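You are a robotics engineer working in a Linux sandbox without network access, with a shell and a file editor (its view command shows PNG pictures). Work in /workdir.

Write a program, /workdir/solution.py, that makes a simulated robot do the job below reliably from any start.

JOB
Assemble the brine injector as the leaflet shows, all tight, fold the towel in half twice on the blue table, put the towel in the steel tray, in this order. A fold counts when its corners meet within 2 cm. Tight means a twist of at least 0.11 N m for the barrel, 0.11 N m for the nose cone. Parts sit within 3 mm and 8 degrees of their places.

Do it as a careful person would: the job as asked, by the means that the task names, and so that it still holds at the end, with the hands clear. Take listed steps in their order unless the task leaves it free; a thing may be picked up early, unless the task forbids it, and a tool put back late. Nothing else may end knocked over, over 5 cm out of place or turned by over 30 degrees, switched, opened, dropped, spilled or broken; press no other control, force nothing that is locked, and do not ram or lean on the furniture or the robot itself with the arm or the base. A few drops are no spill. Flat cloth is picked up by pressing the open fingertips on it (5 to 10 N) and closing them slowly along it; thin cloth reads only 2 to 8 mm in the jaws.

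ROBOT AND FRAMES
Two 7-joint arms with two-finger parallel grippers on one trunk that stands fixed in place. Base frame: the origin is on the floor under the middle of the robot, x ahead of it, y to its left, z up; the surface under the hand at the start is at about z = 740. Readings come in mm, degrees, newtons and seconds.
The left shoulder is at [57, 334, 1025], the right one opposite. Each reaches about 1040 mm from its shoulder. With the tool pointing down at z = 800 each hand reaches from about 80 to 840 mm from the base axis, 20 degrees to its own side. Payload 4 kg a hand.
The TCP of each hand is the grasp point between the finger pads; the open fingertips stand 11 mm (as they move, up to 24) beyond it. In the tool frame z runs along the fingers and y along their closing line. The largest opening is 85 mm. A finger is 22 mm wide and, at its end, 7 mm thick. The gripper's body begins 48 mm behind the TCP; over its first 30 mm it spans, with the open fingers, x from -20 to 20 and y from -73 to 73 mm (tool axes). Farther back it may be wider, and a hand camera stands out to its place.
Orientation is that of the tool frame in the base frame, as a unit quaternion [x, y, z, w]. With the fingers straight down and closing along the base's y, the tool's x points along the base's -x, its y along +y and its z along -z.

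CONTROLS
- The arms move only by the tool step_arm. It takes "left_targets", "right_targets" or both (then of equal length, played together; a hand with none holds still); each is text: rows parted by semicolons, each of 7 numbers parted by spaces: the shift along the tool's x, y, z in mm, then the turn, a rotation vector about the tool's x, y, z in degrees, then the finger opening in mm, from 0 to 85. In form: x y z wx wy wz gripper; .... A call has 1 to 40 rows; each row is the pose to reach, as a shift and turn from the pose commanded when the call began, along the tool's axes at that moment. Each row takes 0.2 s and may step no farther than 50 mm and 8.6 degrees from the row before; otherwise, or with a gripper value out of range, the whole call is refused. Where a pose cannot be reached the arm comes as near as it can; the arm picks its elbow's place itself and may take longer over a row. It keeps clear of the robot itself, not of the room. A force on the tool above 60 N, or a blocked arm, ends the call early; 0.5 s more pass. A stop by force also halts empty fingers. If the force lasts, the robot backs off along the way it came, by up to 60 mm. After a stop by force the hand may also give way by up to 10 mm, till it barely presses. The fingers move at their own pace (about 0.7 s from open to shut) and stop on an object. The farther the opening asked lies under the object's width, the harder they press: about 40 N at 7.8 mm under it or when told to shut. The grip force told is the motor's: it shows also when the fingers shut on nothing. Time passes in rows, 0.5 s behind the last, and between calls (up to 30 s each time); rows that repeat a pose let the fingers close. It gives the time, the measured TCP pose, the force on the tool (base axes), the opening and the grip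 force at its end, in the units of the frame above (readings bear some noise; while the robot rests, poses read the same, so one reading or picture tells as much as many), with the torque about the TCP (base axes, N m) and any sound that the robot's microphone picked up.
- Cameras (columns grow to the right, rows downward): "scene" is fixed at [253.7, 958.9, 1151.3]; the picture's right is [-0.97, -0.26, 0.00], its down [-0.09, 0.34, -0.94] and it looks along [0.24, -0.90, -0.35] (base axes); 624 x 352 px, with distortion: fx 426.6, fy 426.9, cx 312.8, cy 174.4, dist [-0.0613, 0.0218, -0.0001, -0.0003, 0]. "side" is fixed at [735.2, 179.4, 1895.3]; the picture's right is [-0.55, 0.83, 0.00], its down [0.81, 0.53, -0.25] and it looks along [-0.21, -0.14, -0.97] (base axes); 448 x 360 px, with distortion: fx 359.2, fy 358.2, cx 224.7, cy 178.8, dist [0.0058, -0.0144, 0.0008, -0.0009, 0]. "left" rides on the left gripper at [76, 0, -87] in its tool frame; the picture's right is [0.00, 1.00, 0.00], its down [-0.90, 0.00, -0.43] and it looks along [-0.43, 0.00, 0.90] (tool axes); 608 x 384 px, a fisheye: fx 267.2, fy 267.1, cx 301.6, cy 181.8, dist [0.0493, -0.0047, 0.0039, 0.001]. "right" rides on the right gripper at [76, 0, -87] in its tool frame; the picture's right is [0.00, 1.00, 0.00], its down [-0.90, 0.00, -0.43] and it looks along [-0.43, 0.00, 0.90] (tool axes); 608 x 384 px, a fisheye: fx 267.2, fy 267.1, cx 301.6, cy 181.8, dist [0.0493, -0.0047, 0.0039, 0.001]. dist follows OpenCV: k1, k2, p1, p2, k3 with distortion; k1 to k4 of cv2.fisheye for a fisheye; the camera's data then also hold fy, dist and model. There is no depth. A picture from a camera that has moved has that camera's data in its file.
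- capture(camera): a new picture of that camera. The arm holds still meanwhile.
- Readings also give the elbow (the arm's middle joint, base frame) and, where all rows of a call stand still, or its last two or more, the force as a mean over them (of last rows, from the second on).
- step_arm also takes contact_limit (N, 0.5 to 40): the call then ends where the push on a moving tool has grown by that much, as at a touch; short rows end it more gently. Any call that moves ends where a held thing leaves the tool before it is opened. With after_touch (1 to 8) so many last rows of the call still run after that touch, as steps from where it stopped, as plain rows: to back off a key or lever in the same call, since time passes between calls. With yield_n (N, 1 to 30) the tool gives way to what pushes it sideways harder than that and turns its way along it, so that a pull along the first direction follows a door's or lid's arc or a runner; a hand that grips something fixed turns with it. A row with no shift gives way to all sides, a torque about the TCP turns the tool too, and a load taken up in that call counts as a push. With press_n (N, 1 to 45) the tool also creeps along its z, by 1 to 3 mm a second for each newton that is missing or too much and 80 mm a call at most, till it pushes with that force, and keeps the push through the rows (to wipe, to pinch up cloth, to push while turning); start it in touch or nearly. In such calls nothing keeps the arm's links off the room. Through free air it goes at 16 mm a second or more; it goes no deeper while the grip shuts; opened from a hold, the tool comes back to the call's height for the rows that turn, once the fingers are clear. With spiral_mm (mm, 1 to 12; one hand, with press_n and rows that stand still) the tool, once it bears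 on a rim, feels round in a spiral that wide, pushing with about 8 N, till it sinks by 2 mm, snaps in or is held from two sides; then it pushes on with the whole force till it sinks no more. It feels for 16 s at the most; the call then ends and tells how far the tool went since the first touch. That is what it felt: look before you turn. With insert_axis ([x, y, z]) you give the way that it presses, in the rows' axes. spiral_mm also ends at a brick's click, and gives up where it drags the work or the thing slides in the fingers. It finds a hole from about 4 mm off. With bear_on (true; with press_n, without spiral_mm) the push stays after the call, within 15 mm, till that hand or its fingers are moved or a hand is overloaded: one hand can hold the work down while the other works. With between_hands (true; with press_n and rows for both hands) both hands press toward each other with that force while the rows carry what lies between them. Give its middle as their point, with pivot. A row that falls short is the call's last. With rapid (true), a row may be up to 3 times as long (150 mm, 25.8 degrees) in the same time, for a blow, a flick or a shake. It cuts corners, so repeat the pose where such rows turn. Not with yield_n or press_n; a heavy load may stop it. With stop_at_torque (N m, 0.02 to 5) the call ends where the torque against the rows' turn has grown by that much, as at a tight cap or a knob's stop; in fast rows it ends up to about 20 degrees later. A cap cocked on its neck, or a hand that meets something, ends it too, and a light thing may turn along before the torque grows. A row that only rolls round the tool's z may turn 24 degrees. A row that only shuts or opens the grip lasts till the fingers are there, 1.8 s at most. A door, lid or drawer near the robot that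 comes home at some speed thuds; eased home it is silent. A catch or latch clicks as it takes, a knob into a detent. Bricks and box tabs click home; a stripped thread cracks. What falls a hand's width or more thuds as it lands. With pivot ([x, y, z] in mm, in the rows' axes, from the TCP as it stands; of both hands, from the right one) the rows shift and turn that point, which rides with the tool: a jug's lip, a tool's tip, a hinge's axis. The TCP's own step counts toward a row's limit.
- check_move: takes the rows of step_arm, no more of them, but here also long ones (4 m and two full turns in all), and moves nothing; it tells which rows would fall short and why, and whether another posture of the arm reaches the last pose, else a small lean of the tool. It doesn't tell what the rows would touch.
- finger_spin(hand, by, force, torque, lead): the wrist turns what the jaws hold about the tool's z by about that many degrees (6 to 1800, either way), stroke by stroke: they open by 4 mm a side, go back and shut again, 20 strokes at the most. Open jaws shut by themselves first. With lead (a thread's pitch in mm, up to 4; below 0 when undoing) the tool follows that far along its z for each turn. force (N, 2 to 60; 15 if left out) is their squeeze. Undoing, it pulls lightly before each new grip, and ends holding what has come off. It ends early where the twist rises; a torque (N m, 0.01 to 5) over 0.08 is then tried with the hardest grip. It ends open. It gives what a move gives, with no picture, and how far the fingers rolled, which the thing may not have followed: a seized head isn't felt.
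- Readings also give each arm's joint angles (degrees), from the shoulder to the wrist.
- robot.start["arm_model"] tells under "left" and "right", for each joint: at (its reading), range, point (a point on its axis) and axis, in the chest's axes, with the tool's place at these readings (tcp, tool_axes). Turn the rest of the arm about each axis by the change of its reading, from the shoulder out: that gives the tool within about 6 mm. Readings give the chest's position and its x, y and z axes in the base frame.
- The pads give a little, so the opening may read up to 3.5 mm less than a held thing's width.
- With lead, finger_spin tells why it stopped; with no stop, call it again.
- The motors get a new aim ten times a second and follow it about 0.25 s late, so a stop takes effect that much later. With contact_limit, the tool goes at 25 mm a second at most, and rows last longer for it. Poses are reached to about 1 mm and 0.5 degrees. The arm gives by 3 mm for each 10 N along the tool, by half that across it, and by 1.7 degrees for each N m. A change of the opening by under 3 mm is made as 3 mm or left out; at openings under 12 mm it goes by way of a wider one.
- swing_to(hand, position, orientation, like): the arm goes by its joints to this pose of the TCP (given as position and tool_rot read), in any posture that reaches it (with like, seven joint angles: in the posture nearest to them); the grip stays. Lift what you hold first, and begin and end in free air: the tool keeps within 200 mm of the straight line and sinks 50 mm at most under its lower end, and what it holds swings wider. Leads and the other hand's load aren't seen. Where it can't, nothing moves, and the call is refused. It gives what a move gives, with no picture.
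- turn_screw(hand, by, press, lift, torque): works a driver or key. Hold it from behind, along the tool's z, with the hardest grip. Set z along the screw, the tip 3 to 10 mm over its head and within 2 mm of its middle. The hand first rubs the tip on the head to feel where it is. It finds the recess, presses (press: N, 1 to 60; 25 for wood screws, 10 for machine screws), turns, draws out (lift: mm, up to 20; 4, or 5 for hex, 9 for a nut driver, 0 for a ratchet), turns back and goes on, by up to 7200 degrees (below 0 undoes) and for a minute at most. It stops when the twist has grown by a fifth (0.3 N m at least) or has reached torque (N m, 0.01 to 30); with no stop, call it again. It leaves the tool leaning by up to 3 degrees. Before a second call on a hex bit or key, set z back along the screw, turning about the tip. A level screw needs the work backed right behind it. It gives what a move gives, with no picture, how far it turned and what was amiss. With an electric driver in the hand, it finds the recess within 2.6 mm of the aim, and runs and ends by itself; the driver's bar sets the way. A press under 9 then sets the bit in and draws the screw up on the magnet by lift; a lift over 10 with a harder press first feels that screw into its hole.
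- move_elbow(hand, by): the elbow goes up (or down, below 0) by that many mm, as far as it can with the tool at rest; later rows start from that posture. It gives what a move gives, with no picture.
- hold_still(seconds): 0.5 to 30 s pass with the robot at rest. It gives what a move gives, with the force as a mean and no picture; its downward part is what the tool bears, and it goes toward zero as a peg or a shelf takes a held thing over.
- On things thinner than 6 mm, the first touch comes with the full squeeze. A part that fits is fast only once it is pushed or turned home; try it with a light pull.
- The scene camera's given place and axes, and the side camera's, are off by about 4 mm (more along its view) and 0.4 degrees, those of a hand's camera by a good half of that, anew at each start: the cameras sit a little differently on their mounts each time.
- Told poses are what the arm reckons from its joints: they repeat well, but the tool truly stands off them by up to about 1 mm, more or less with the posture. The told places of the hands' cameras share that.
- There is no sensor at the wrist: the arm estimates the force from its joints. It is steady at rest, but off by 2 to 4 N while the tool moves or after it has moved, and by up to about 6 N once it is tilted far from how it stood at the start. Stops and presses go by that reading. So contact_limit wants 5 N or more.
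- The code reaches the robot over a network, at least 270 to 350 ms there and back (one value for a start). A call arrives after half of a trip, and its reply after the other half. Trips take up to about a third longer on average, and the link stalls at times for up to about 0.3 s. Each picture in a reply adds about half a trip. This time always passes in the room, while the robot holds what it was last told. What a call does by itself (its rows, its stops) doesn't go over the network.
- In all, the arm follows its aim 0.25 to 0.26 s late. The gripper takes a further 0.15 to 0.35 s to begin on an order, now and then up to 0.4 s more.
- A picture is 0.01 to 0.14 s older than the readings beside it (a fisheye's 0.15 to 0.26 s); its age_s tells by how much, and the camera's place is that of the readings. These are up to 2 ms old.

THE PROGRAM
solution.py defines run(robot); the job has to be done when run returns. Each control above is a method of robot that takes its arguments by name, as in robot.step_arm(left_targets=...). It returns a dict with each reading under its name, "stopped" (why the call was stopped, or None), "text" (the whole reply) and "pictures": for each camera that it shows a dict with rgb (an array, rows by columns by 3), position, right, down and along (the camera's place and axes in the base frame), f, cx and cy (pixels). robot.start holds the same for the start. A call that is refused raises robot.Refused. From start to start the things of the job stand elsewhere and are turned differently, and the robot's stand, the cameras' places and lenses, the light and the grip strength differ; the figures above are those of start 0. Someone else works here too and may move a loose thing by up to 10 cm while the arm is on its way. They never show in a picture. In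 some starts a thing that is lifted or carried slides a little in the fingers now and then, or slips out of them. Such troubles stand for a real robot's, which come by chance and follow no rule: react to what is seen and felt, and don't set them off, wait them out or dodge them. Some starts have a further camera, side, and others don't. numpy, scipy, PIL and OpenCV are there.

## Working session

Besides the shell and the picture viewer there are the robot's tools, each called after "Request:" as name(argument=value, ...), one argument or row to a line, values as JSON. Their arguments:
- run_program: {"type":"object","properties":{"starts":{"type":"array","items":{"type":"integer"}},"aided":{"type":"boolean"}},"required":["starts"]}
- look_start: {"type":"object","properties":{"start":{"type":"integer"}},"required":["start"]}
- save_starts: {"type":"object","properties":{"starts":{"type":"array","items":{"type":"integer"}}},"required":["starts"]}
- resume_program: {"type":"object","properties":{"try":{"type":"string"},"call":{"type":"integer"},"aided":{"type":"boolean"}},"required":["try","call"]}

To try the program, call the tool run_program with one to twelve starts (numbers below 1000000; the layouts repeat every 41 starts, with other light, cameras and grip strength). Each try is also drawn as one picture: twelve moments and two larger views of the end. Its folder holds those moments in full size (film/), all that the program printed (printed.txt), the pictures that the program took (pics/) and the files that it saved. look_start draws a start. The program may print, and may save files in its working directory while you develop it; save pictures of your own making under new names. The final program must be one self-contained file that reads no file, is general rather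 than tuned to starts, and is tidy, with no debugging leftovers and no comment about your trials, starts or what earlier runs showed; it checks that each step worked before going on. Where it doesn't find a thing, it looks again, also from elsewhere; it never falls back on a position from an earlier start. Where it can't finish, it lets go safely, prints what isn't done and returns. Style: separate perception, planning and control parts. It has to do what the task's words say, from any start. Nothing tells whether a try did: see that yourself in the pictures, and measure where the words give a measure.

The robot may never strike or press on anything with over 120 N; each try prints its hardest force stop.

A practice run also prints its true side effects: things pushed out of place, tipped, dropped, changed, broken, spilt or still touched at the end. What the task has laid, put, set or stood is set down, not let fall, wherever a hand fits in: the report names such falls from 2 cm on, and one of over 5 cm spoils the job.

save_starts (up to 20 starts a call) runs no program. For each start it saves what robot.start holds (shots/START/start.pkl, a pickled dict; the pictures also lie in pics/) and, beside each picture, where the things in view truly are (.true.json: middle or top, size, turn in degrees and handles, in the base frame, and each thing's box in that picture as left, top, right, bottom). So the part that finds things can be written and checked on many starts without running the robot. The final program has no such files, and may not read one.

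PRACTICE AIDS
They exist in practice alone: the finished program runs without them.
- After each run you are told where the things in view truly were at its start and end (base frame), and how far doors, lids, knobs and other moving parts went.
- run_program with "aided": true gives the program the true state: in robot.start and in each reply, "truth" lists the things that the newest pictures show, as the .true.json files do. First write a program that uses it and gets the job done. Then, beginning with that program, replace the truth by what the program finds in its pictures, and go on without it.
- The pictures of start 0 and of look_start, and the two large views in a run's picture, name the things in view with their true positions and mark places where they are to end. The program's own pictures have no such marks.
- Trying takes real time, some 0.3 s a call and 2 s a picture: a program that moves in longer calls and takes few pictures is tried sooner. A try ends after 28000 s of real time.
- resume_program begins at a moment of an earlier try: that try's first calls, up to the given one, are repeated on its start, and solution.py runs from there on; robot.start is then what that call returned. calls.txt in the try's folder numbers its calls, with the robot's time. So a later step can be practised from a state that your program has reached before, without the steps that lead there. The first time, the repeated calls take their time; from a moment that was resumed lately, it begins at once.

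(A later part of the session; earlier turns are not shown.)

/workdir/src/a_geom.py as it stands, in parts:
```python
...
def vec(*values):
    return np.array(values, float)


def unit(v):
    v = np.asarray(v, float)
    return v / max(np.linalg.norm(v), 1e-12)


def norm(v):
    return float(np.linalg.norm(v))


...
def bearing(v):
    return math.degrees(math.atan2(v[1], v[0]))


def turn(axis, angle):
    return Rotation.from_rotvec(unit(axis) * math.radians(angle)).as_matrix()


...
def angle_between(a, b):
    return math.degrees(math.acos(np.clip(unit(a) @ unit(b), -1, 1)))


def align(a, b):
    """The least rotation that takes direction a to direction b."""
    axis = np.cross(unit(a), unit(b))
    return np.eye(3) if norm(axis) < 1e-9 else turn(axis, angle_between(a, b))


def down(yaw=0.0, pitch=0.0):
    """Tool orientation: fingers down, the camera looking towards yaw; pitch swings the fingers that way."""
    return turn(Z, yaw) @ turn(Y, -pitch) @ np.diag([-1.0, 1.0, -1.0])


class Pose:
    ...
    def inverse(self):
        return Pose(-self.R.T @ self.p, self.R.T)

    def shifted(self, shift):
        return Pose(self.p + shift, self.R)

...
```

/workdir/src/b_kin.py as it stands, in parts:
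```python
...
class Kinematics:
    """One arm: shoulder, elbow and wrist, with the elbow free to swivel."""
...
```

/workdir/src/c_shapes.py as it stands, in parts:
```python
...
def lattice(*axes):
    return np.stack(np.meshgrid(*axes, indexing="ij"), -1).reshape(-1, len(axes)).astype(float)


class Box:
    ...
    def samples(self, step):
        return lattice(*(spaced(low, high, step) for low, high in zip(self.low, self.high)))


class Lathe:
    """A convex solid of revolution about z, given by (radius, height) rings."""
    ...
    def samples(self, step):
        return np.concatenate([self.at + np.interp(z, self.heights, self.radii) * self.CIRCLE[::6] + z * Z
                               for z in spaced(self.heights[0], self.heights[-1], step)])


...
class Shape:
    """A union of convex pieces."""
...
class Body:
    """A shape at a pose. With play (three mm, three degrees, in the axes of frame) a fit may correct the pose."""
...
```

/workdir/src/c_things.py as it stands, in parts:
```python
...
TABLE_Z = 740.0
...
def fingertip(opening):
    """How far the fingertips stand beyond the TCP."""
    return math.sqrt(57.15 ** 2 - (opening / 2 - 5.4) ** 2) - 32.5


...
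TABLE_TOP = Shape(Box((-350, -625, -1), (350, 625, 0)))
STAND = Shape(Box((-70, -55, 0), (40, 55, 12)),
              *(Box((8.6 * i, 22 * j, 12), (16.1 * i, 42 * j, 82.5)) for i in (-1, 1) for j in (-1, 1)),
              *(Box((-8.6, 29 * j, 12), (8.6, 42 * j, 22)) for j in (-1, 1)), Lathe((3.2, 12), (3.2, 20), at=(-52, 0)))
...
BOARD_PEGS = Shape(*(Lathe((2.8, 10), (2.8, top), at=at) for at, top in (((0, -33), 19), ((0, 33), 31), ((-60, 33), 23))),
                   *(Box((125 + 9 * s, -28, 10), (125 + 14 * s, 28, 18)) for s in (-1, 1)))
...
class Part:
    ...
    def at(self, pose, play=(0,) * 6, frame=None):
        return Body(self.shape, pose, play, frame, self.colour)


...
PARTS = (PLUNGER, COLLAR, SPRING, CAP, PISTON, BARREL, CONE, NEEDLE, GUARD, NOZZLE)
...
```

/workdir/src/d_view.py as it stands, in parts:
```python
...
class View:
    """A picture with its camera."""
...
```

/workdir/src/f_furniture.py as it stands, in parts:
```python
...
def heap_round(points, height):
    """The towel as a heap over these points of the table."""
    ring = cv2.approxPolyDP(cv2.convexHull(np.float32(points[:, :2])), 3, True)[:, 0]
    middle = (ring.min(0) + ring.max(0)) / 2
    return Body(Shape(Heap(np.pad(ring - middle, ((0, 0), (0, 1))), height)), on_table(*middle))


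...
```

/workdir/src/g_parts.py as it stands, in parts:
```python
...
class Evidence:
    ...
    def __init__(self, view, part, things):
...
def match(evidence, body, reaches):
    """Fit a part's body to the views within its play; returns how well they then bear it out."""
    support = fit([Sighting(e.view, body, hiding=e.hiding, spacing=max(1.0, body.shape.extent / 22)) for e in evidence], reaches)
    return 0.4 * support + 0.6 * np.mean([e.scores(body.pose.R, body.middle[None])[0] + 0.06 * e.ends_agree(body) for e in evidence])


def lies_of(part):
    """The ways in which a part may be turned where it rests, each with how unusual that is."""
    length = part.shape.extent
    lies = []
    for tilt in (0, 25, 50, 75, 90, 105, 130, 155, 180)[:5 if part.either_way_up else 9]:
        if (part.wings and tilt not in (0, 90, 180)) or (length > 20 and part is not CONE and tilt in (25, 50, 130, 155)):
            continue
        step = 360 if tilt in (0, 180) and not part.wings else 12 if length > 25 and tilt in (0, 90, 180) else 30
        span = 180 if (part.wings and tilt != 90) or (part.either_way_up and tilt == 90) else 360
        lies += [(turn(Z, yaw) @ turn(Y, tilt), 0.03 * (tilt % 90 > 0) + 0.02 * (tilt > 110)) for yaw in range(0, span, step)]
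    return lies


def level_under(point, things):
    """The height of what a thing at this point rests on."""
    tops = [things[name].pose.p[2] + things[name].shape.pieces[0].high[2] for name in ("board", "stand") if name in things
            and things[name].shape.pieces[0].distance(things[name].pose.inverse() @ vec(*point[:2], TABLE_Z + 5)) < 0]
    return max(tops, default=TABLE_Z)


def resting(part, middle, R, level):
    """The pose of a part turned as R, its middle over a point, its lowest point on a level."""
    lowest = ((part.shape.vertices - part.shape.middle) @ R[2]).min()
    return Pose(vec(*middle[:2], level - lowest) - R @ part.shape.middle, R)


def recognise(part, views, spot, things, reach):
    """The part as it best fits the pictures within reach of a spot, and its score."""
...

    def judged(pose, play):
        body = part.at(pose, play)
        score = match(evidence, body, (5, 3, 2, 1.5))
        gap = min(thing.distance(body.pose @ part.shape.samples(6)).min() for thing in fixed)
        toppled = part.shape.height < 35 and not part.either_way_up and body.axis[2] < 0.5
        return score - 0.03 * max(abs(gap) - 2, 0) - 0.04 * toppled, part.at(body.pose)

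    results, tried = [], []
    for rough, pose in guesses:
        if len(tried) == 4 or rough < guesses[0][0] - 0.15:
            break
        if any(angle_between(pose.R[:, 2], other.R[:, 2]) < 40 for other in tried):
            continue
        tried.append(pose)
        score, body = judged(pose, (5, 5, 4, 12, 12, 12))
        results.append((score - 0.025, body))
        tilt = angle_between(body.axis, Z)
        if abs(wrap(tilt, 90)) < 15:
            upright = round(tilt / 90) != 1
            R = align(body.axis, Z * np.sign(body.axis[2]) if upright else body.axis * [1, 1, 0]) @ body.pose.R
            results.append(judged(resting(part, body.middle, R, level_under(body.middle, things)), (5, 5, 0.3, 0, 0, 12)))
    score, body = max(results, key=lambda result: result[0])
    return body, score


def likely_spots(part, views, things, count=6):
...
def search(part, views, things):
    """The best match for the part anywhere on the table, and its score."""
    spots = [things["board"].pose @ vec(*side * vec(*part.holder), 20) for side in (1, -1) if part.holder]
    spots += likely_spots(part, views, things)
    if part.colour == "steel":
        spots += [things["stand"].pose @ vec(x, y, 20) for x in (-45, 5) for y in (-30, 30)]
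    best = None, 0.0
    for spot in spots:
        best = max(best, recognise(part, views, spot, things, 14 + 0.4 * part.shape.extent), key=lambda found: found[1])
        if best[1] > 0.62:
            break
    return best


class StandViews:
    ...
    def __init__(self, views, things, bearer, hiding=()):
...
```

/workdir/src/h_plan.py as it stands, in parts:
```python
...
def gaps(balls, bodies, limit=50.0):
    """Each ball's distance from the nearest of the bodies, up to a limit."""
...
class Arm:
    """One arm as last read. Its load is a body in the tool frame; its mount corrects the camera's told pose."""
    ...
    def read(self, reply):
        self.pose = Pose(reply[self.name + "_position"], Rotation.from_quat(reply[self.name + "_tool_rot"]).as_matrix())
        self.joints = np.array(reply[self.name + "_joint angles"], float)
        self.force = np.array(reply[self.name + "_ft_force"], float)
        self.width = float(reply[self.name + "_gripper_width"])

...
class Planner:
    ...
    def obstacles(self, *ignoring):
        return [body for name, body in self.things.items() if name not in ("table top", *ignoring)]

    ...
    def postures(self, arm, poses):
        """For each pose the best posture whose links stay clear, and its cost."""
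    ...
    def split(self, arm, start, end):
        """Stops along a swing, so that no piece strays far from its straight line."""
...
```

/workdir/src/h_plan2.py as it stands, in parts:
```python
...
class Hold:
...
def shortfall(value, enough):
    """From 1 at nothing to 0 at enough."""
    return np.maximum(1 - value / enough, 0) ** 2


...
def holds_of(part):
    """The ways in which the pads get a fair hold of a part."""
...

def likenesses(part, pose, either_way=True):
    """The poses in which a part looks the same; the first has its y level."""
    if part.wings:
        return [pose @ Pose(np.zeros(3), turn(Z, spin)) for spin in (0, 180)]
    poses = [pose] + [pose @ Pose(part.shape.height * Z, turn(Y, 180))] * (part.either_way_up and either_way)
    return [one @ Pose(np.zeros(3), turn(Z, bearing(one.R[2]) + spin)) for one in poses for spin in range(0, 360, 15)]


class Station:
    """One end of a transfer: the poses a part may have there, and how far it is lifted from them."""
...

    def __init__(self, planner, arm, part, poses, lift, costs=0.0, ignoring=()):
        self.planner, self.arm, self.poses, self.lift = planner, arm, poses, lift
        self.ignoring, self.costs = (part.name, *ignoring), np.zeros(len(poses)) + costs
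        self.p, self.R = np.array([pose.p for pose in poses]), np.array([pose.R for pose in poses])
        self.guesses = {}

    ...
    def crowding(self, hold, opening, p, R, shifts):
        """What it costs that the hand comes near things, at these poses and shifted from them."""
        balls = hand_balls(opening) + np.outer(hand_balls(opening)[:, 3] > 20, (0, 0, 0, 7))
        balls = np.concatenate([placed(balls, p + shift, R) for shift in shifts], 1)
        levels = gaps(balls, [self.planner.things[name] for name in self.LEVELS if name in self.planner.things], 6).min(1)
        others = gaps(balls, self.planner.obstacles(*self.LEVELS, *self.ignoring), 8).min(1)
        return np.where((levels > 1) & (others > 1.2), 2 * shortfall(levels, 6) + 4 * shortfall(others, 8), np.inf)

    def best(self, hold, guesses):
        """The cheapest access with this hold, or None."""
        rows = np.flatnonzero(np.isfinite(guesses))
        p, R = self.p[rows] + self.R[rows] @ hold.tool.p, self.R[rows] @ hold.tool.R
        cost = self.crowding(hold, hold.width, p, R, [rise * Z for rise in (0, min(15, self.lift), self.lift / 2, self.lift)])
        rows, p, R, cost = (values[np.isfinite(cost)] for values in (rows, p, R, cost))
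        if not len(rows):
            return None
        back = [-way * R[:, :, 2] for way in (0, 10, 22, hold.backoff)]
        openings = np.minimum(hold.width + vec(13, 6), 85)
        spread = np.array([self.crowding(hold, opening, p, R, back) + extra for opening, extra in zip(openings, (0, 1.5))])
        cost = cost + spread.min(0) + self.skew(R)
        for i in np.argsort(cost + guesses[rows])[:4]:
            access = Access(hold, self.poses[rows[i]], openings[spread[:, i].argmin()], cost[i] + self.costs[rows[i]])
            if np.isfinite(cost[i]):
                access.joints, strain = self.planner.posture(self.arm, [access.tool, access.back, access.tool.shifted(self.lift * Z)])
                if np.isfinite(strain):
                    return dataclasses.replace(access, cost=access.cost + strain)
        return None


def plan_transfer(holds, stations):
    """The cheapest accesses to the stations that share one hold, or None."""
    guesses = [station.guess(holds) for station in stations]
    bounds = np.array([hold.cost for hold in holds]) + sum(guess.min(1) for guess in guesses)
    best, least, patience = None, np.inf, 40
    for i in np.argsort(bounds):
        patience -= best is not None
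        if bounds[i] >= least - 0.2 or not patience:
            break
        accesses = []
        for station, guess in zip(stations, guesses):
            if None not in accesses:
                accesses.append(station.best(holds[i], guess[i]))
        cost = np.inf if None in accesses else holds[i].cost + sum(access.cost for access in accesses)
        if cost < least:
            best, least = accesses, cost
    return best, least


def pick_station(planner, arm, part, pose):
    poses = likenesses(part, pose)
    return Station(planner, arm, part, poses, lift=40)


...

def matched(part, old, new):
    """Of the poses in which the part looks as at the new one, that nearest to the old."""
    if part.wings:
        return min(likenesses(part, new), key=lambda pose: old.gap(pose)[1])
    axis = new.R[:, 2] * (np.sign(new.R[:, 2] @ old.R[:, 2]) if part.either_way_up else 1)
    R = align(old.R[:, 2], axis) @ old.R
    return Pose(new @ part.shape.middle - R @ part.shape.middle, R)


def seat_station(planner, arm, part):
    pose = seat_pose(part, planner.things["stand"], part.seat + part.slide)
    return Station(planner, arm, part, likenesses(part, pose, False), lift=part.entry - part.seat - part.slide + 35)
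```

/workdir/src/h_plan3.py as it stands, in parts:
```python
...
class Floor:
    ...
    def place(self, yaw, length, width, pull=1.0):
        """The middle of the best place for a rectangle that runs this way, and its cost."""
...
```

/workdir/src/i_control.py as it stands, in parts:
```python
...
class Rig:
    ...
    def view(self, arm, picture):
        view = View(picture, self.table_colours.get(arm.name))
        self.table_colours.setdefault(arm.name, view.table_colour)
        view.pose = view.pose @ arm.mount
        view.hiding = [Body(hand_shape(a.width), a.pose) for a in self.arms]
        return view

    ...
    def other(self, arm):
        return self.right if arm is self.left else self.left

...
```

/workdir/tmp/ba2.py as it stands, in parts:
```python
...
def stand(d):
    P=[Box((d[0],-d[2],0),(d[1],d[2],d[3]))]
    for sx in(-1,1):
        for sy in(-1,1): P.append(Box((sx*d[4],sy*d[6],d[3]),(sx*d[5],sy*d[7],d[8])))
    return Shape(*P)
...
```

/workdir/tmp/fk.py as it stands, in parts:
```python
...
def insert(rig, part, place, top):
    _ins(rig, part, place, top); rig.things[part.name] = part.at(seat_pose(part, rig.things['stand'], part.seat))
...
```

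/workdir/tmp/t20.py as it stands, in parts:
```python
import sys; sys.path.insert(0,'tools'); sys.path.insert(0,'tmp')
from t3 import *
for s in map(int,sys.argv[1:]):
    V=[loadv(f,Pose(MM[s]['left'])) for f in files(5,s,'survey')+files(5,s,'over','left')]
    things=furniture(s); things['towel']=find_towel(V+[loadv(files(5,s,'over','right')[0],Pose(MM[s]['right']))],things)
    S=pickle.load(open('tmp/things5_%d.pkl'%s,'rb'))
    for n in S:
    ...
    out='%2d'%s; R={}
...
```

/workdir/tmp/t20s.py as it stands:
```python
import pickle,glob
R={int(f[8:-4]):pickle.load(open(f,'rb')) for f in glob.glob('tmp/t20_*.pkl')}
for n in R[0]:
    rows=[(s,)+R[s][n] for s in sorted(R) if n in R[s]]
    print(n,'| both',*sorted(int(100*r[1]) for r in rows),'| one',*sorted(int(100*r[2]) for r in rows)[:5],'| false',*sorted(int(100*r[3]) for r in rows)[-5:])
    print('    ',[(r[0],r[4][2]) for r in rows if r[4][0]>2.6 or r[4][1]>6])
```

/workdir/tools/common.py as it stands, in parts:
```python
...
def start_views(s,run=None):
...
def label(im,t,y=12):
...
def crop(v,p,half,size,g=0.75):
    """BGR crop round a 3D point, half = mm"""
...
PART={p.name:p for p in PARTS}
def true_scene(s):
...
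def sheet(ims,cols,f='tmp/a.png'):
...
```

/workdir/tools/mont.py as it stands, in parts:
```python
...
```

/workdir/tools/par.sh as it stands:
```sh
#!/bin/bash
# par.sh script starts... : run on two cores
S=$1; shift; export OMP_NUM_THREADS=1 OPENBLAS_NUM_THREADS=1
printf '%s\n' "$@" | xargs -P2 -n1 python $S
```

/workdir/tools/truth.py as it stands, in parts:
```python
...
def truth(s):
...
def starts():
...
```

View /workdir/tmp/a.png

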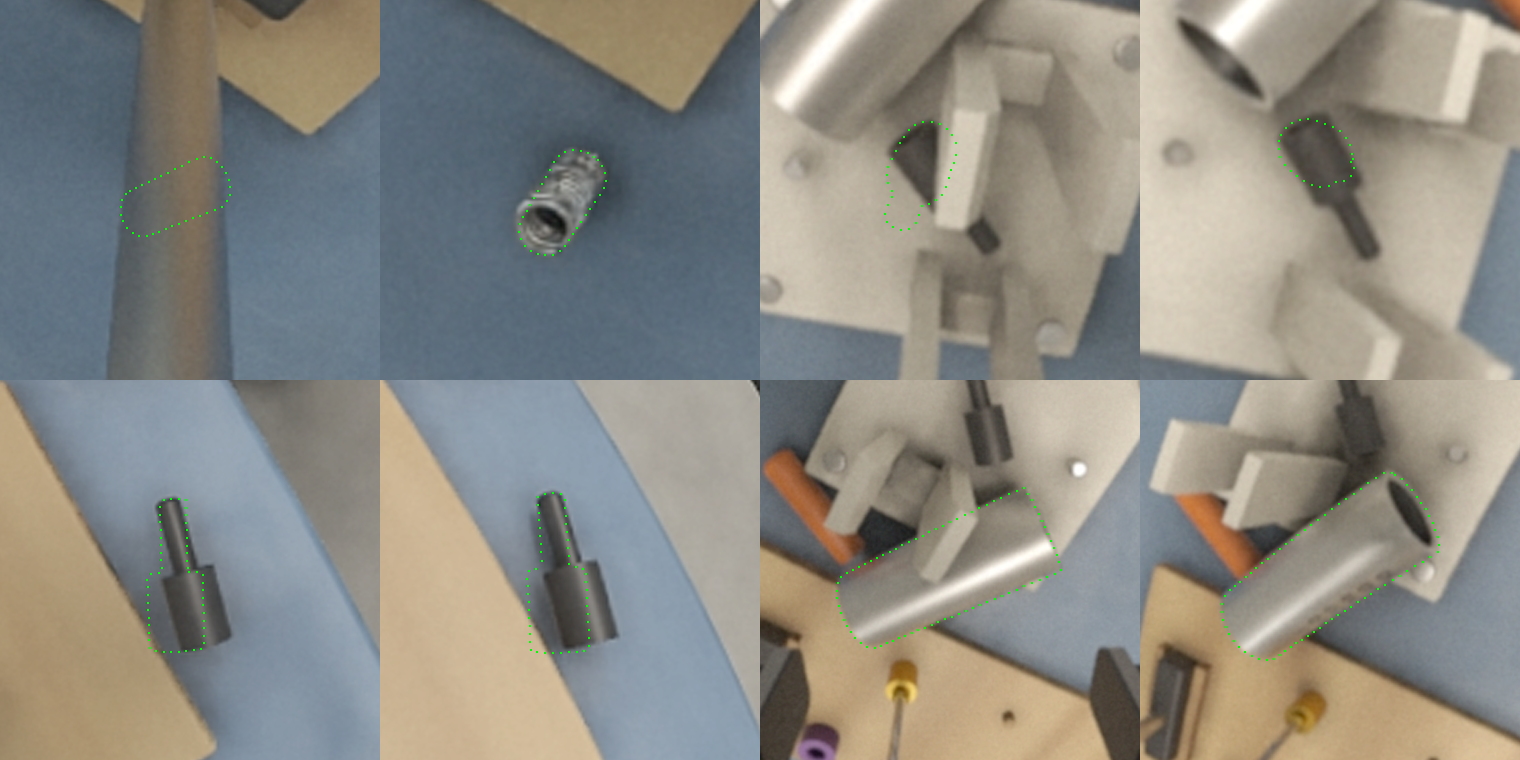

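```bash
cd /workdir; python - <<'E'
f='src/g_parts.py'; s=open(f).read()
s=s.replace("12 if length > 25 and tilt in (0, 90, 180) else 30","12 if length > 20 and tilt in (0, 75, 90, 105, 180) else 30")
s=s.replace('''    results, tried = [], []
    for rough, pose in guesses:
        if len(tried) == 4 or rough < guesses[0][0] - 0.15:
            break
        if any(angle_between(pose.R[:, 2], other.R[:, 2]) < 40 for other in tried):
            continue
        tried.append(pose)
        score, body''','''    starts, results = [], []
    for rough, pose in guesses:
        if len(starts) < 4 and rough > guesses[0][0] - 0.15 and all(angle_between(pose.R[:, 2], s.R[:, 2]) > 40 for s in starts):
            starts.append(pose)
    if part.name in things and norm((things[part.name].middle - spot)[:2]) < reach:
        starts.append(things[part.name].pose)
    for pose in starts:
        score, body''')
s=s.replace('''        best = max(best, recognise(part, views, spot, things, 14 + 0.4 * part.shape.extent), key=lambda found: found[1])
        if best[1] > 0.62:''','''        body, score = recognise(part, views, spot, things, 14 + 0.4 * part.shape.extent)
        remoteness = max(min(norm(view.pose.p - spot) for view in views) - 380, 0) / 800
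        best = max(best, (body, score - remoteness), key=lambda found: found[1])
        if best[1] > 0.62:''')
open(f,'w').write(s)
E
time tools/par.sh tmp/t20.py 4 5 9 14; python tmp/t20s.py | tail -8; tools/par.sh tmp/t3.py 5 14
```

```text
nose cone | both 70 71 72 72 73 76 83 83 84 84 85 85 | one 68 73 75 76 76 | false -5 -3 0 0 4
     [(9, '[ 1.4 -0.2  2.5] t23/23 y0')]
needle | both 51 53 53 54 55 56 56 57 60 61 70 71 | one 49 52 52 53 54 | false 33 37 38 45 51
     []
needle guard | both 71 78 84 84 85 86 88 88 90 91 92 94 | one 82 84 87 88 88 | false 7 11 13 15 18
     [(4, '[ 1.3 -1.2  2. ] t94/90 y0')]
wide nozzle | both 61 64 64 64 66 67 69 70 74 75 78 79 | one 62 64 65 67 70 | false 7 7 10 12 24
     [(14, '[ 1.2 -0.2  2.7] t89/90 y0')]
14 tw[-11.   9.] cap 0.83 cone 0.91 pist 0.88 coll 0.75 [[1.3 2.3 2.7] t17/0 y0] guar 0.78 need 0.39 plun 0.45 nozz 0.69 barr 0.37 spri 0.36 [[ 2.2  0.9 12.7] t27/0 y0] 28s
 5 tw[-11.   1.] cap 0.84 cone 0.87 pist 0.84 coll 0.84 guar 0.83 need 0.46 plun 0.52 nozz 0.68 [[ 1.7 -3.8  4.9] t72/90 y-13] barr 0.46 spri 0.57 [[ 0.2  2.8 -1.8] t25/0 y0] 31s
real	0m32.931s
user	1m3.499s
sys	0m0.422s
```

```bash
cd /workdir; python - <<'E'
f='src/g_parts.py'; s=open(f).read()
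s=s.replace('''    def judged(pose, play):
        body = part.at(pose, play)
        score = match(evidence, body, (5, 3, 2, 1.5))
        gap = min(thing.distance(body.pose @ part.shape.samples(6)).min() for thing in fixed)
        toppled = part.shape.height < 35 and not part.either_way_up and body.axis[2] < 0.5
        return score - 0.03 * max(abs(gap) - 2, 0) - 0.04 * toppled, part.at(body.pose)
''','''    def gap(pose):
        return min(thing.distance(pose @ part.shape.samples(6)).min() for thing in fixed)

    def judged(pose, play):
        body = part.at(pose, play)
        score = match(evidence, body, (5, 3, 2, 1.5))
        toppled = part.shape.height < 35 and not part.either_way_up and body.axis[2] < 0.5
        return score - 0.03 * max(abs(gap(body.pose)) - 2, 0) - 0.04 * toppled, body
''')
s=s.replace('''    score, body = max(results, key=lambda result: result[0])
    return body, score
''','''    score, body = max(results, key=lambda result: result[0])
    sight = unit(unit(body.middle - views[0].pose.p) - Z)
    return part.at(body.pose.shifted(sight * gap(body.pose) * (0 < gap(body.pose) < 5))), score
''')
open(f,'w').write(s)

f='src/h_plan2.py'; s=open(f).read()
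s=s.replace('''def likenesses(part''','''def end_holds_of(part):
    """Holds from end to end, which are good only for putting a lying part elsewhere."""
    length, R = part.shape.height, down(0, 90) @ turn(Z, 90)
    return [Hold(Pose(part.shape.middle - R @ vec(aside, 0, fingertip(length) - depth), R), length, (), 55, 8 - depth / 2 + abs(aside) / 4)
            for aside in (0, -7, 7) for depth in (2, 4) if 25 < length < 72]


def likenesses(part''')
s=s.replace('''        others = gaps(balls, self.planner.obstacles(*self.LEVELS, *self.ignoring), 8).min(1)
        return np.where((levels > 1) & (others > 1.2), 2 * shortfall(levels, 6) + 4 * shortfall(others, 8), np.inf)
''','''        others = gaps(balls, self.planner.obstacles(*self.LEVELS, "towel", self.part.name), 8).min(1)
        towel = gaps(balls, [self.planner.things["towel"]], 10).min(1)
        cost = 2 * shortfall(levels, 6) + 4 * shortfall(others, 8) + np.minimum(1 - towel / 10, 2)
        return np.where((levels > 1) & (others > 1.2), cost, np.inf)
''')
s=s.replace('''        levels = gaps(balls, [self.planner.things[name] for name in self.LEVELS if name in self.planner.things], 6).min(1)''','''        levels = gaps(balls, [self.planner.things[name] for name in self.LEVELS], 6).min(1)''')
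s=s.replace('''    def __init__(self, planner, arm, part, poses, lift, costs=0.0, ignoring=()):
        self.planner, self.arm, self.poses, self.lift = planner, arm, poses, lift
        self.ignoring, self.costs = (part.name, *ignoring), np.zeros(len(poses)) + costs
''','''    def __init__(self, planner, arm, part, poses, lift=40.0, costs=0.0):
        self.planner, self.arm, self.part, self.poses, self.lift = planner, arm, part, poses, lift
        self.costs = np.zeros(len(poses)) + costs
''')
s=s.replace('''        rows = np.flatnonzero(np.isfinite(guesses))
        p, R =''','''        rows = np.argsort(guesses)[:min(np.isfinite(guesses).sum(), 48)]
        p, R =''')
i=s.index('def pick_station(')
s=s[:i]+'''def matched(part, old, new):
    """Of the poses in which the part looks as at the new one, that nearest to the old."""
    if part.wings:
        return min(likenesses(part, new), key=lambda pose: old.gap(pose)[1])
    axis = new.R[:, 2] * (np.sign(new.R[:, 2] @ old.R[:, 2]) if part.either_way_up else 1)
    R = align(old.R[:, 2], axis) @ old.R
    return Pose(new @ part.shape.middle - R @ part.shape.middle, R)


def seat_pose(part, stand):
    return stand.pose @ Pose(vec(part.place, 0, part.seat))


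def seat_station(planner, arm, part):
    pose = seat_pose(part, planner.things["stand"]).shifted(part.slide * Z)
    return Station(planner, arm, part, likenesses(part, pose, False), part.entry - part.seat - part.slide + 35)


def pick_station(planner, arm, part, pose):
    return Station(planner, arm, part, likenesses(part, pose))


def free_spot(things, part):
    """A place on the table with room round it and in easy reach."""
    spots = things["stand"].pose @ lattice(range(-260, 61, 15), range(-230, 331, 15), [8])
    others = [body for name, body in things.items() if name not in ("table", "table top", part.name)]
    room = gaps(np.pad(spots, ((0, 0), (0, 1))), others, 150) - part.shape.extent
    rim = (TABLE_TOP.vertices.max(0) - np.abs(things["table top"].pose.inverse() @ spots))[:, :2].min(1) - part.shape.extent
    cost = 12 * shortfall(room, 65) + 12 * shortfall(rim, 55) + np.linalg.norm((spots - vec(490, 280, 0))[:, :2] / (90, 200), axis=1)
    return spots[cost.argmin()]


def rest_station(planner, arm, part):
    """Ways to set a part down in a free place, at the cost of getting it from there on to its seat."""
    spot, seat, poses, costs = free_spot(planner.things, part), seat_station(planner, arm, part), [], []
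    lies = [(np.eye(3), 2.0 * (part.shape.height > 45))]
    lies += [(turn(Z, yaw) @ turn(Y, 90), 6.0 * part.wings) for yaw in range(0, 180 if part.either_way_up else 360, 45)]
    for R, risk in lies:
        pick = pick_station(planner, arm, part, resting(part, spot, R, TABLE_Z))
        poses += pick.poses
        costs += [risk + min(plan_transfer(holds_of(part), [pick, seat], 8)[1], 30)] * len(pick.poses)
    return Station(planner, arm, part, poses, costs=costs)


@dataclasses.dataclass
class Transfer:
    part: Part
    pick: Access
    place: Access
    final: bool  # it ends on the part's seat


def plan_step(planner, arm, part, loose, final):
    """The next transfer towards getting a part on to its seat (final) or just elsewhere, or None.

    It may be a detour by a free place, or the removal of a loose neighbour that is in the way."""
    def pick(subject):
        return pick_station(planner, arm, subject, planner.things[subject.name].pose)

    def detour(subject):
        return plan_transfer(holds_of(subject) + end_holds_of(subject), [pick(subject), rest_station(planner, arm, subject)])

    def distance(other):
        return planner.things[other.name].distance(planner.things[part.name].pose @ part.shape.vertices).min()

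    direct, cost = plan_transfer(holds_of(part), [pick(part), seat_station(planner, arm, part)]) if final else (None, np.inf)
    aside, total = detour(part) if cost > 9 else (None, np.inf)
    if direct or aside:
        return Transfer(part, *aside, False) if total + 2 < cost else Transfer(part, *direct, True)
    for other in sorted((other for other in loose if other is not part and other.name in planner.things), key=distance):
        aside = distance(other) < 70 and detour(other)[0]
        if aside:
            return Transfer(other, *aside, False)
    return None
'''
s=s.replace('''def plan_transfer(holds, stations):''','''def plan_transfer(holds, stations, patience=40):''').replace("best, least, patience = None, np.inf, 40","best, least = None, np.inf")
open(f,'w').write(s)
E
cat > tmp/t8.py <<'E'
import sys; sys.path.insert(0,'tools')
from common import *
for s in map(int,sys.argv[1:]):
    if s==21: continue
    rig,V=start_views(s); th=rig.things; th.update(true_scene(s)); out='%2d'%s; T=truth(s)
    th['pegs']=Body(BOARD_PEGS,th['board'].pose)
    th['towel']=heap_round(np.array(T['towel']['centre'])+95*Lathe.CIRCLE,55)
    if os.path.exists('tmp/things5_%d.pkl'%s):
        S=pickle.load(open('tmp/things5_%d.pkl'%s,'rb'))
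        for n in S:
            if n in PART and T[n]['tilt']>60:
                b=PART[n].at(Pose(*S[n])); R=turn(Z,bearing(b.axis))@turn(Y,T[n]['tilt']); th[n]=PART[n].at(resting(PART[n],T[n]['centre'],R,max(740,T[n]['foot_top_z'][0])))
    loose=list(PARTS); plate=Body(Shape(STAND.pieces[0]),th['stand'].pose)
    jobs=[(p,False) for p in PARTS if level_under(th[p.name].middle,th)>751]+[(p,True) for p in PARTS]
    for p,final in jobs:
        t=time.time(); txt=''
        for k in range(4):
            tr=plan_step(rig.planner,rig.left,p,loose,final)
            if tr is None: txt+=' NONE'; break
            c=tr.pick.hold.cost+tr.pick.cost+tr.place.cost
            if not tr.final or c>9 or k: txt+=' %s%s:%s %.0f'%('' if tr.final else 'aside ',tr.part.name.split()[-1][:3] if tr.part is not p else '',tr.pick.hold.slant[1:] or 'ends',c)+('' if tr.final else ' t%.0f'%angle_between(tr.place.part.R[:,2],Z))
            th[tr.part.name]=tr.part.at(tr.place.part)
            if tr.final or (not final and tr.part is p): break
        if final: th[p.name]=p.at(seat_pose(p,th['stand'])); loose.remove(p)
        if txt or time.time()-t>5: out+=' |%s'%p.name.split()[-1][:4]+txt+(' %.0fs'%(time.time()-t) if time.time()-t>5 else '')
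    print(out,flush=True)
E
time tools/par.sh tmp/t8.py $(seq 0 40)
```

```text
 1
 0
 2 |guar aside :(-90,) 7 t90
 3 |guar aside :ends 12 t90 :(90,) 3
 5
 4 |barr aside :(-55,) 5 t90 |coll :(-35,) 9 8s |nozz :(24,) 9
 6 |pist aside :(0,) 1 t0 |guar aside :ends 11 t90 :(-90,) 3 |nozz aside :(90,) 10 t90 :(24,) 5
 7 |nozz aside :(70,) 12 t90 :(24,) 4
 8 |nozz aside :(90,) 14 t90 :(24,) 5
 9
11 |nozz aside :(90,) 11 t90 :(24,) 4
10 |guar aside :(-90,) 7 t90 |coll aside :(90,) 33 t90 aside :(-70,) 8 t0 :(12,) 2 14s |barr aside :(-55,) 9 t0 :(0,) 0
12 |guar aside :(110,) 13 t90 |nozz :(45,) 9
13
15 |nozz aside :(-70,) 9 t0
14 |nozz aside bar:(24,) 10 t90 aside gua:ends 11 t90 NONE 14s |nozz NONE 6s
16 |spri aside :(-70,) 15 t0 :(12,) 2 |guar aside :ends 12 t90 :(90,) 3 |nozz aside :ends 16 t90 :(24,) 5
17 |nozz :(24,) 10
18 |pist aside :(12,) 2 t0
19 |nozz :(-70,) 10
20 |guar NONE |guar NONE |nozz :(24,) 10
22 |nozz aside :(90,) 14 t90 :(24,) 5
24
23
25
27
28 |spri aside :(0,) 0 t0 |cap aside :(35,) 10 t0 :(0,) 3 8s
29 |nozz aside :(-110,) 15 t90
26 |barr aside :(12,) 91 t0 |plun :(0,) 96 12s |coll :(12,) 84 7s |spri :(0,) 73 |cap :(-12,) 85 7s |pist :(35,) 65 |barr :(24,) 53 |cone :(24,) 60 |need :(12,) 86 |guar :(90,) 82 |nozz aside :(-90,) 100 t90 aside :(-90,) 94 t90 aside :(-90,) 94 t90 aside :(-90,) 94 t90 13s
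30 |nozz aside :(0,) 10 t0 :(12,) 1
32
33
31 |coll aside bar:(45,) 4 t90 aside nee:(0,) 3 t0 NONE 24s |nozz :(-55,) 12
34
35
36
37
38
40 |nozz aside :(90,) 9 t90 :(-70,) 6
39 |nozz NONE |coll aside bar:(45,) 4 t0 NONE 17s |nozz NONE 7s
real	5m34.146s
user	10m40.035s
sys	0m2.176s
```

```bash
cd /workdir; cat > tmp/q6.py <<'E'
import sys; sys.path.insert(0,'tools')
from common import *
ims=[]
for s,n in ((20,'needle guard'),(31,'dose collar'),(39,'wide nozzle'),(39,'dose collar'),(26,'barrel'),(10,'dose collar')):
    T=truth(s); t=T[n]; print(s,t,T['blue table']['top'],T['drying board'])
    st=pickle.load(open(f'shots/{s}/start.pkl','rb')); c=np.array(t['centre'],float)
    V=[View(p) for k,p in st['pictures'].items() if k in('left','scene')]
    for v in V: ims.append(label(crop(v,c,70,370),s))
sheet(ims,4)
E
rm -f tmp/a.png; python tmp/q6.py
```

```text
20 {'name': 'needle guard', 'centre': [625.0, 123.0, 759.0], 'size': [14.0, 14.0, 53.0], 'yaw': 48.0, 'tilt': 89, 'foot_top_z': [749.0, 768.0], 'box': [297, 243, 313, 260]} [680.0, -125.0, 740.0] {'name': 'drying board', 'centre': [537.0, 267.0, 755.0], 'size': [120.0, 310.0, 30.0], 'yaw': -92.0, 'tilt': 0, 'foot_top_z': [740.0, 770.0], 'box': [332, 177, 376, 284]}
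31 {'name': 'dose collar', 'centre': [673.0, 297.0, 750.0], 'size': [21.0, 21.0, 14.0], 'yaw': -25.0, 'tilt': 90, 'foot_top_z': [736.0, 763.0], 'box': [118, 126, 125, 133]} [680.0, -25.0, 740.0] {'name': 'drying board', 'centre': [540.0, 370.0, 755.0], 'size': [120.0, 310.0, 30.0], 'yaw': -90.0, 'tilt': 0, 'foot_top_z': [740.0, 770.0], 'box': [80, 125, 145, 234]}
39 {'name': 'wide nozzle', 'centre': [584.0, 228.0, 759.0], 'size': [15.0, 15.0, 40.0], 'yaw': -87.0, 'tilt': 90, 'foot_top_z': [749.0, 770.0], 'box': [264, 229, 273, 241]} [630.0, -25.0, 740.0] {'name': 'drying board', 'centre': [551.0, 371.0, 755.0], 'size': [120.0, 310.0, 30.0], 'yaw': -85.0, 'tilt': 0, 'foot_top_z': [740.0, 770.0], 'box': [271, 202, 349, 307]}
39 {'name': 'dose collar', 'centre': [728.0, 325.0, 750.0], 'size': [21.0, 21.0, 14.0], 'yaw': -103.0, 'tilt': 90, 'foot_top_z': [736.0, 763.0], 'box': [264, 288, 272, 296]} [630.0, -25.0, 740.0] {'name': 'drying board', 'centre': [551.0, 371.0, 755.0], 'size': [120.0, 310.0, 30.0], 'yaw': -85.0, 'tilt': 0, 'foot_top_z': [740.0, 770.0], 'box': [271, 202, 349, 307]}
26 {'name': 'barrel', 'centre': [634.0, 265.0, 792.0], 'size': [33.0, 33.0, 80.0], 'yaw': -97.0, 'tilt': 0, 'foot_top_z': [752.0, 832.0], 'box': [272, 190, 286, 203]} [730.0, 25.0, 740.0] {'name': 'drying board', 'centre': [590.0, 420.0, 755.0], 'size': [120.0, 310.0, 30.0], 'yaw': -90.0, 'tilt': 0, 'foot_top_z': [740.0, 770.0], 'box': [293, 132, 347, 228]}
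10 {'name': 'dose collar', 'centre': [742.0, 200.0, 750.0], 'size': [21.0, 21.0, 14.0], 'yaw': 71.0, 'tilt': 90, 'foot_top_z': [736.0, 763.0], 'box': [155, 111, 163, 118]} [730.0, -75.0, 740.0] {'name': 'drying board', 'centre': [590.0, 320.0, 755.0], 'size': [120.0, 310.0, 30.0], 'yaw': -90.0, 'tilt': 0, 'foot_top_z': [740.0, 770.0], 'box': [68, 97, 143, 191]}
```

View /workdir/tmp/a.png

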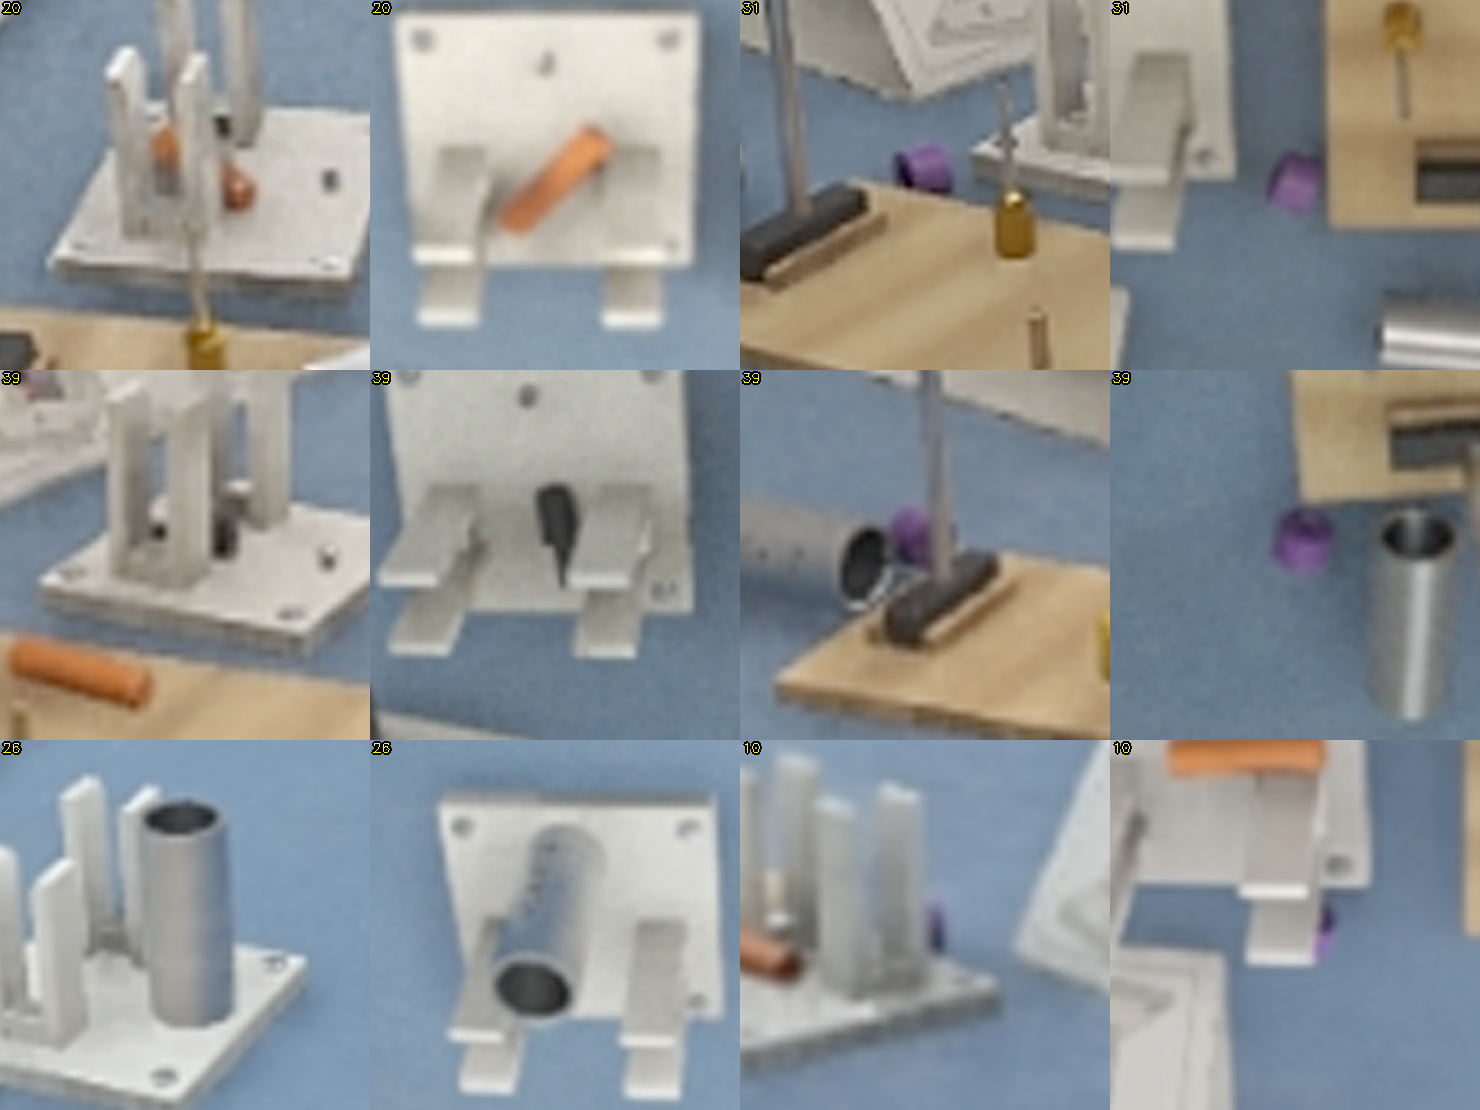

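```bash
cd /workdir; cat > tmp/q7.py <<'E'
import sys; sys.path.insert(0,'tools')
from common import *
np.set_printoptions(precision=0)
for s in range(41):
    st=pickle.load(open(f'shots/{s}/start.pkl','rb'))
    for n in ('left','right'):
        K=Kinematics(st,n); a=Arm(st,n); q,c=K.postures([a.pose]); i=np.abs(q[0]-a.joints).max(-1).argmin()
        if s in(0,) or np.abs(q[0,i]-a.joints).max()>6 or c[0,i]>4 or K.at[1]<5: print(s,n,K.at,K.senses,K.zero,q[0,i],c[0,i],a.pose.p,st['chest position'])
E
python tmp/q7.py
```

```text
0 left [-39.  24. -68.  80.  22.  90. 152.] [-1.  1.  1.  1.  1.  1.  1.] [  1.   1.   2.  -1.   0.  -0. 181.] [-40.  23. -68.  81.  21.  90. 154.] 0.3225127606337921 [ 461.  290. 1106.] [0.1, 0.0, 1024.9]
0 right [ 24.  22. -14.  69.   5.  90. 143.] [ 1.  1. -1.  1. -1.  1. -1.] [  0.   0.   1.  -0.  -0.  -0. 181.] [ 26.  22.  -9.  69.   3.  89. 145.] 0.04938271604938271 [ 453.  -77. 1104.] [0.1, 0.0, 1024.9]
26 left [120. -46.  68.  95.  43. 102. 131.] [-1. -1.  1.  1.  1.  1.  1.] [179.  -1. 181.   1.   1.  -1. 181.] [120. -46.  70.  94.  43. 101. 132.] 34.149828479092406 [ 416.  351. 1079.] [-0.0, -0.1, 1024.9]
```

```bash
cd /workdir; cat > tmp/q7.py <<'E'
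import sys; sys.path.insert(0,'tools')
from common import *
np.set_printoptions(precision=0)
for s in range(41):
    st=pickle.load(open(f'shots/{s}/start.pkl','rb'))
    if s in (0,26): print(st['arm_model']['left']['range'],st['arm_model']['right']['range'], st['left_elbow'])
    print(s,np.array(st['left_joint angles']),np.array(st['right_joint angles']),np.array(st['left_position']),np.array(st['right_position']))
E
python tmp/q7.py
```

```text
[[-175.0, 175.0], [-126.0, 126.0], [-175.0, 175.0], [2.0, 145.0], [-175.0, 175.0], [-117.0, 117.0], [-175.0, 175.0]] [[-175.0, 175.0], [-126.0, 126.0], [-175.0, 175.0], [2.0, 145.0], [-175.0, 175.0], [-117.0, 117.0], [-175.0, 175.0]] [183.9, 442.0, 1410.9]
0 [-39.  24. -68.  80.  22.  90. 152.] [ 24.  22. -14.  69.   5.  90. 143.] [ 461.  290. 1106.] [ 453.  -77. 1104.]
1 [-26.   9. -49.  88.   7.  86. 157.] [ 21.  23. -18.  69.   7.  89. 142.] [ 397.  232. 1113.] [ 454.  -76. 1100.]
2 [-34.  26. -82.  84.  26.  92. 133.] [ 20.  23. -21.  74.   8.  84. 140.] [ 413.  203. 1111.] [ 453.  -77. 1073.]
3 [-10.   7. -31.  89.   4.  85. 159.] [  5.  19. -33.  75.  10.  89. 143.] [ 399.  228. 1104.] [ 441. -132. 1111.]
4 [  20.   26.   51.   83.  -20.   81. -148.] [ 23.  23. -17.  68.   7.  90. 141.] [ 506.  433. 1040.] [ 454.  -68. 1101.]
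5 [-44.  29. -76.  91.  29.  83. 146.] [ -6.  19. -43.  85.  13.  82. 143.] [ 453.  300. 1048.] [ 433. -156. 1071.]
6 [-20.  21. -41.  88.  14.  76. 157.] [ 22.  23. -16.  77.   6.  81. 142.] [ 476.  262. 1032.] [ 454.  -75. 1052.]
7 [  36.   28.   70.   89.  -26.   82. -144.] [ 46.  19.   1.  70.  -0.  91. 134.] [ 485.  395. 1038.] [ 377.   -4. 1117.]
8 [  16.   18.   31.   80.   -9.   85. -166.] [ 44.  18.   0.  75.   0.  87. 136.] [ 496.  369. 1083.] [ 376.  -18. 1100.]
9 [-40.  23. -68.  82.  22.  88. 154.] [ 11.  34. -29.  68.  16.  81. 142.] [ 457.  294. 1099.] [ 534.  -97. 1017.]
10 [-26.  24. -55.  82.  20.  84. 152.] [  9.  22. -31.  81.  12.  80. 140.] [ 478.  259. 1069.] [ 447. -107. 1053.]
11 [-35.  19. -72.  90.  18.  84. 143.] [-13.  32. -51.  81.  25.  79. 142.] [ 404.  218. 1086.] [ 508. -191. 1018.]
12 [-39.  27. -71.  82.  25.  89. 149.] [  5.  19. -33.  80.  10.  84. 143.] [ 463.  284. 1090.] [ 442. -130. 1084.]
13 [-39.  36. -77.  92.  36.  81. 138.] [ -7.  18. -44.  81.  12.  86. 143.] [ 468.  276. 1012.] [ 431. -160. 1099.]
14 [-28.  25. -60.  80.  22.  87. 150.] [  6.  20. -32.  78.  11.  84. 142.] [ 480.  256. 1082.] [ 444. -121. 1083.]
15 [-36.  24. -63.  86.  21.  83. 153.] [  5.  19. -33.  79.  10.  85. 143.] [ 463.  284. 1067.] [ 441. -130. 1088.]
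16 [  30.   24.   58.   88.  -20.   80. -151.] [ 44.  18.   0.  75.  -0.  87. 136.] [ 488.  394. 1040.] [ 376.  -20. 1101.]
17 [  29.   24.   52.   82.  -19.   82. -157.] [ 35.  16.  -9.  88.   3.  76. 136.] [ 508.  367. 1054.] [ 373.  -50. 1042.]
18 [-46.  24. -72.  84.  22.  88. 154.] [  8.  20. -32.  76.  10.  87. 142.] [ 447.  310. 1097.] [ 444. -118. 1097.]
19 [  18.   29.   52.   78.  -22.   84. -148.] [ 47.  21.   0.  66.  -0.  92. 133.] [ 528.  431. 1046.] [ 376.   14. 1119.]
20 [  1.  17. -34.  77.   9.  89. 146.] [-10.  18. -48.  82.  13.  86. 143.] [ 434.  153. 1113.] [ 429. -166. 1095.]
21 [  19.   15.   48.   90.  -11.   80. -151.] [ 43.  16.  -0.  78.   0.  86. 137.] [ 442.  444. 1065.] [ 375.  -33. 1095.]
22 [  31.   29.   63.   84.  -26.   82. -148.] [ -8.  30. -45.  76.  20.  83. 145.] [ 511.  389. 1035.] [ 513. -181. 1046.]
23 [  29.   24.   54.   90.  -20.   76. -152.] [ 15.  24. -26.  81.  11.  77. 138.] [ 494.  386. 1021.] [ 452.  -83. 1029.]
24 [  23.   33.   64.   84.  -30.   81. -137.] [ 18.  21. -21.  70.   7.  90. 143.] [ 514.  453. 1011.] [ 450.  -94. 1108.]
25 [   1.   11.   25.   82.   -4.   88. -156.] [ 40.  17.  -5.  81.   1.  82. 135.] [ 430.  456. 1116.] [ 375.  -30. 1074.]
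[[-175.0, 175.0], [-126.0, 126.0], [-175.0, 175.0], [2.0, 145.0], [-175.0, 175.0], [-117.0, 117.0], [-175.0, 175.0]] [[-175.0, 175.0], [-126.0, 126.0], [-175.0, 175.0], [2.0, 145.0], [-175.0, 175.0], [-117.0, 117.0], [-175.0, 175.0]] [216.9, 585.0, 1320.8]
26 [120. -46.  68.  95.  43. 102. 131.] [ 46.  18.   2.  75.  -0.  87. 136.] [ 416.  351. 1079.] [ 376.  -16. 1099.]
27 [  30.   22.   52.   74.  -17.   92. -160.] [ -8.  31. -45.  78.  22.  80. 143.] [ 503.  358. 1111.] [ 514. -177. 1027.]
28 [  44.   26.   68.   92.  -25.   79. -152.] [ 24.  22. -14.  66.   5.  92. 143.] [ 481.  340. 1026.] [ 453.  -76. 1120.]
29 [  29.   24.   53.   77.  -18.   89. -158.] [  6.  19. -32.  77.  10.  87. 143.] [ 507.  370. 1091.] [ 441. -129. 1098.]
30 [  28.   24.   52.   88.  -19.   77. -154.] [ 44.  21.  -4.  81.   1.  78. 132.] [ 497.  382. 1026.] [ 376.    3. 1043.]
31 [-53.  34. -91.  89.  34.  91. 143.] [ 18.  22. -21.  77.   8.  82. 141.] [ 435.  326. 1078.] [ 451.  -86. 1062.]
32 [-45.  39. -93.  86.  40.  95. 135.] [ -0.  33. -40.  74.  20.  80. 142.] [ 455.  298. 1078.] [ 524. -140. 1020.]
33 [  23.   27.   44.   75.  -19.   85. -161.] [  3.  18. -35.  74.  10.  90. 144.] [ 543.  355. 1056.] [ 439. -138. 1119.]
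34 [-24.  24. -53.  80.  19.  85. 152.] [ -2.  19. -40.  81.  12.  84. 142.] [ 482.  251. 1075.] [ 437. -144. 1082.]
35 [  12.   29.   40.   78.  -18.   80. -152.] [ 42.  15.   0.  80.   0.  85. 138.] [ 538.  430. 1026.] [ 374.  -46. 1096.]
36 [  -0.   34.   44.   72.  -23.   83. -138.] [ 50.  23.   2.  75.  -0.  81. 132.] [ 531.  543. 1021.] [ 375.   29. 1053.]
37 [  -3.   10.   36.   83.   -6.   89. -142.] [ 45.  21.  -2.  83.   1.  76. 133.] [ 386.  530. 1121.] [ 376.    2. 1030.]
38 [-46.  30. -80.  88.  29.  86. 146.] [ 35.  17.  -9.  89.   3.  74. 136.] [ 451.  303. 1068.] [ 373.  -49. 1035.]
39 [-51.  35. -93.  85.  35.  95. 141.] [ 24.  24. -16.  66.   6.  91. 141.] [ 440.  318. 1097.] [ 455.  -62. 1107.]
40 [-30.  27. -50.  86.  21.  76. 158.] [ 19.  23. -21.  72.   8.  86. 141.] [ 500.  307. 1022.] [ 453.  -78. 1084.]
```

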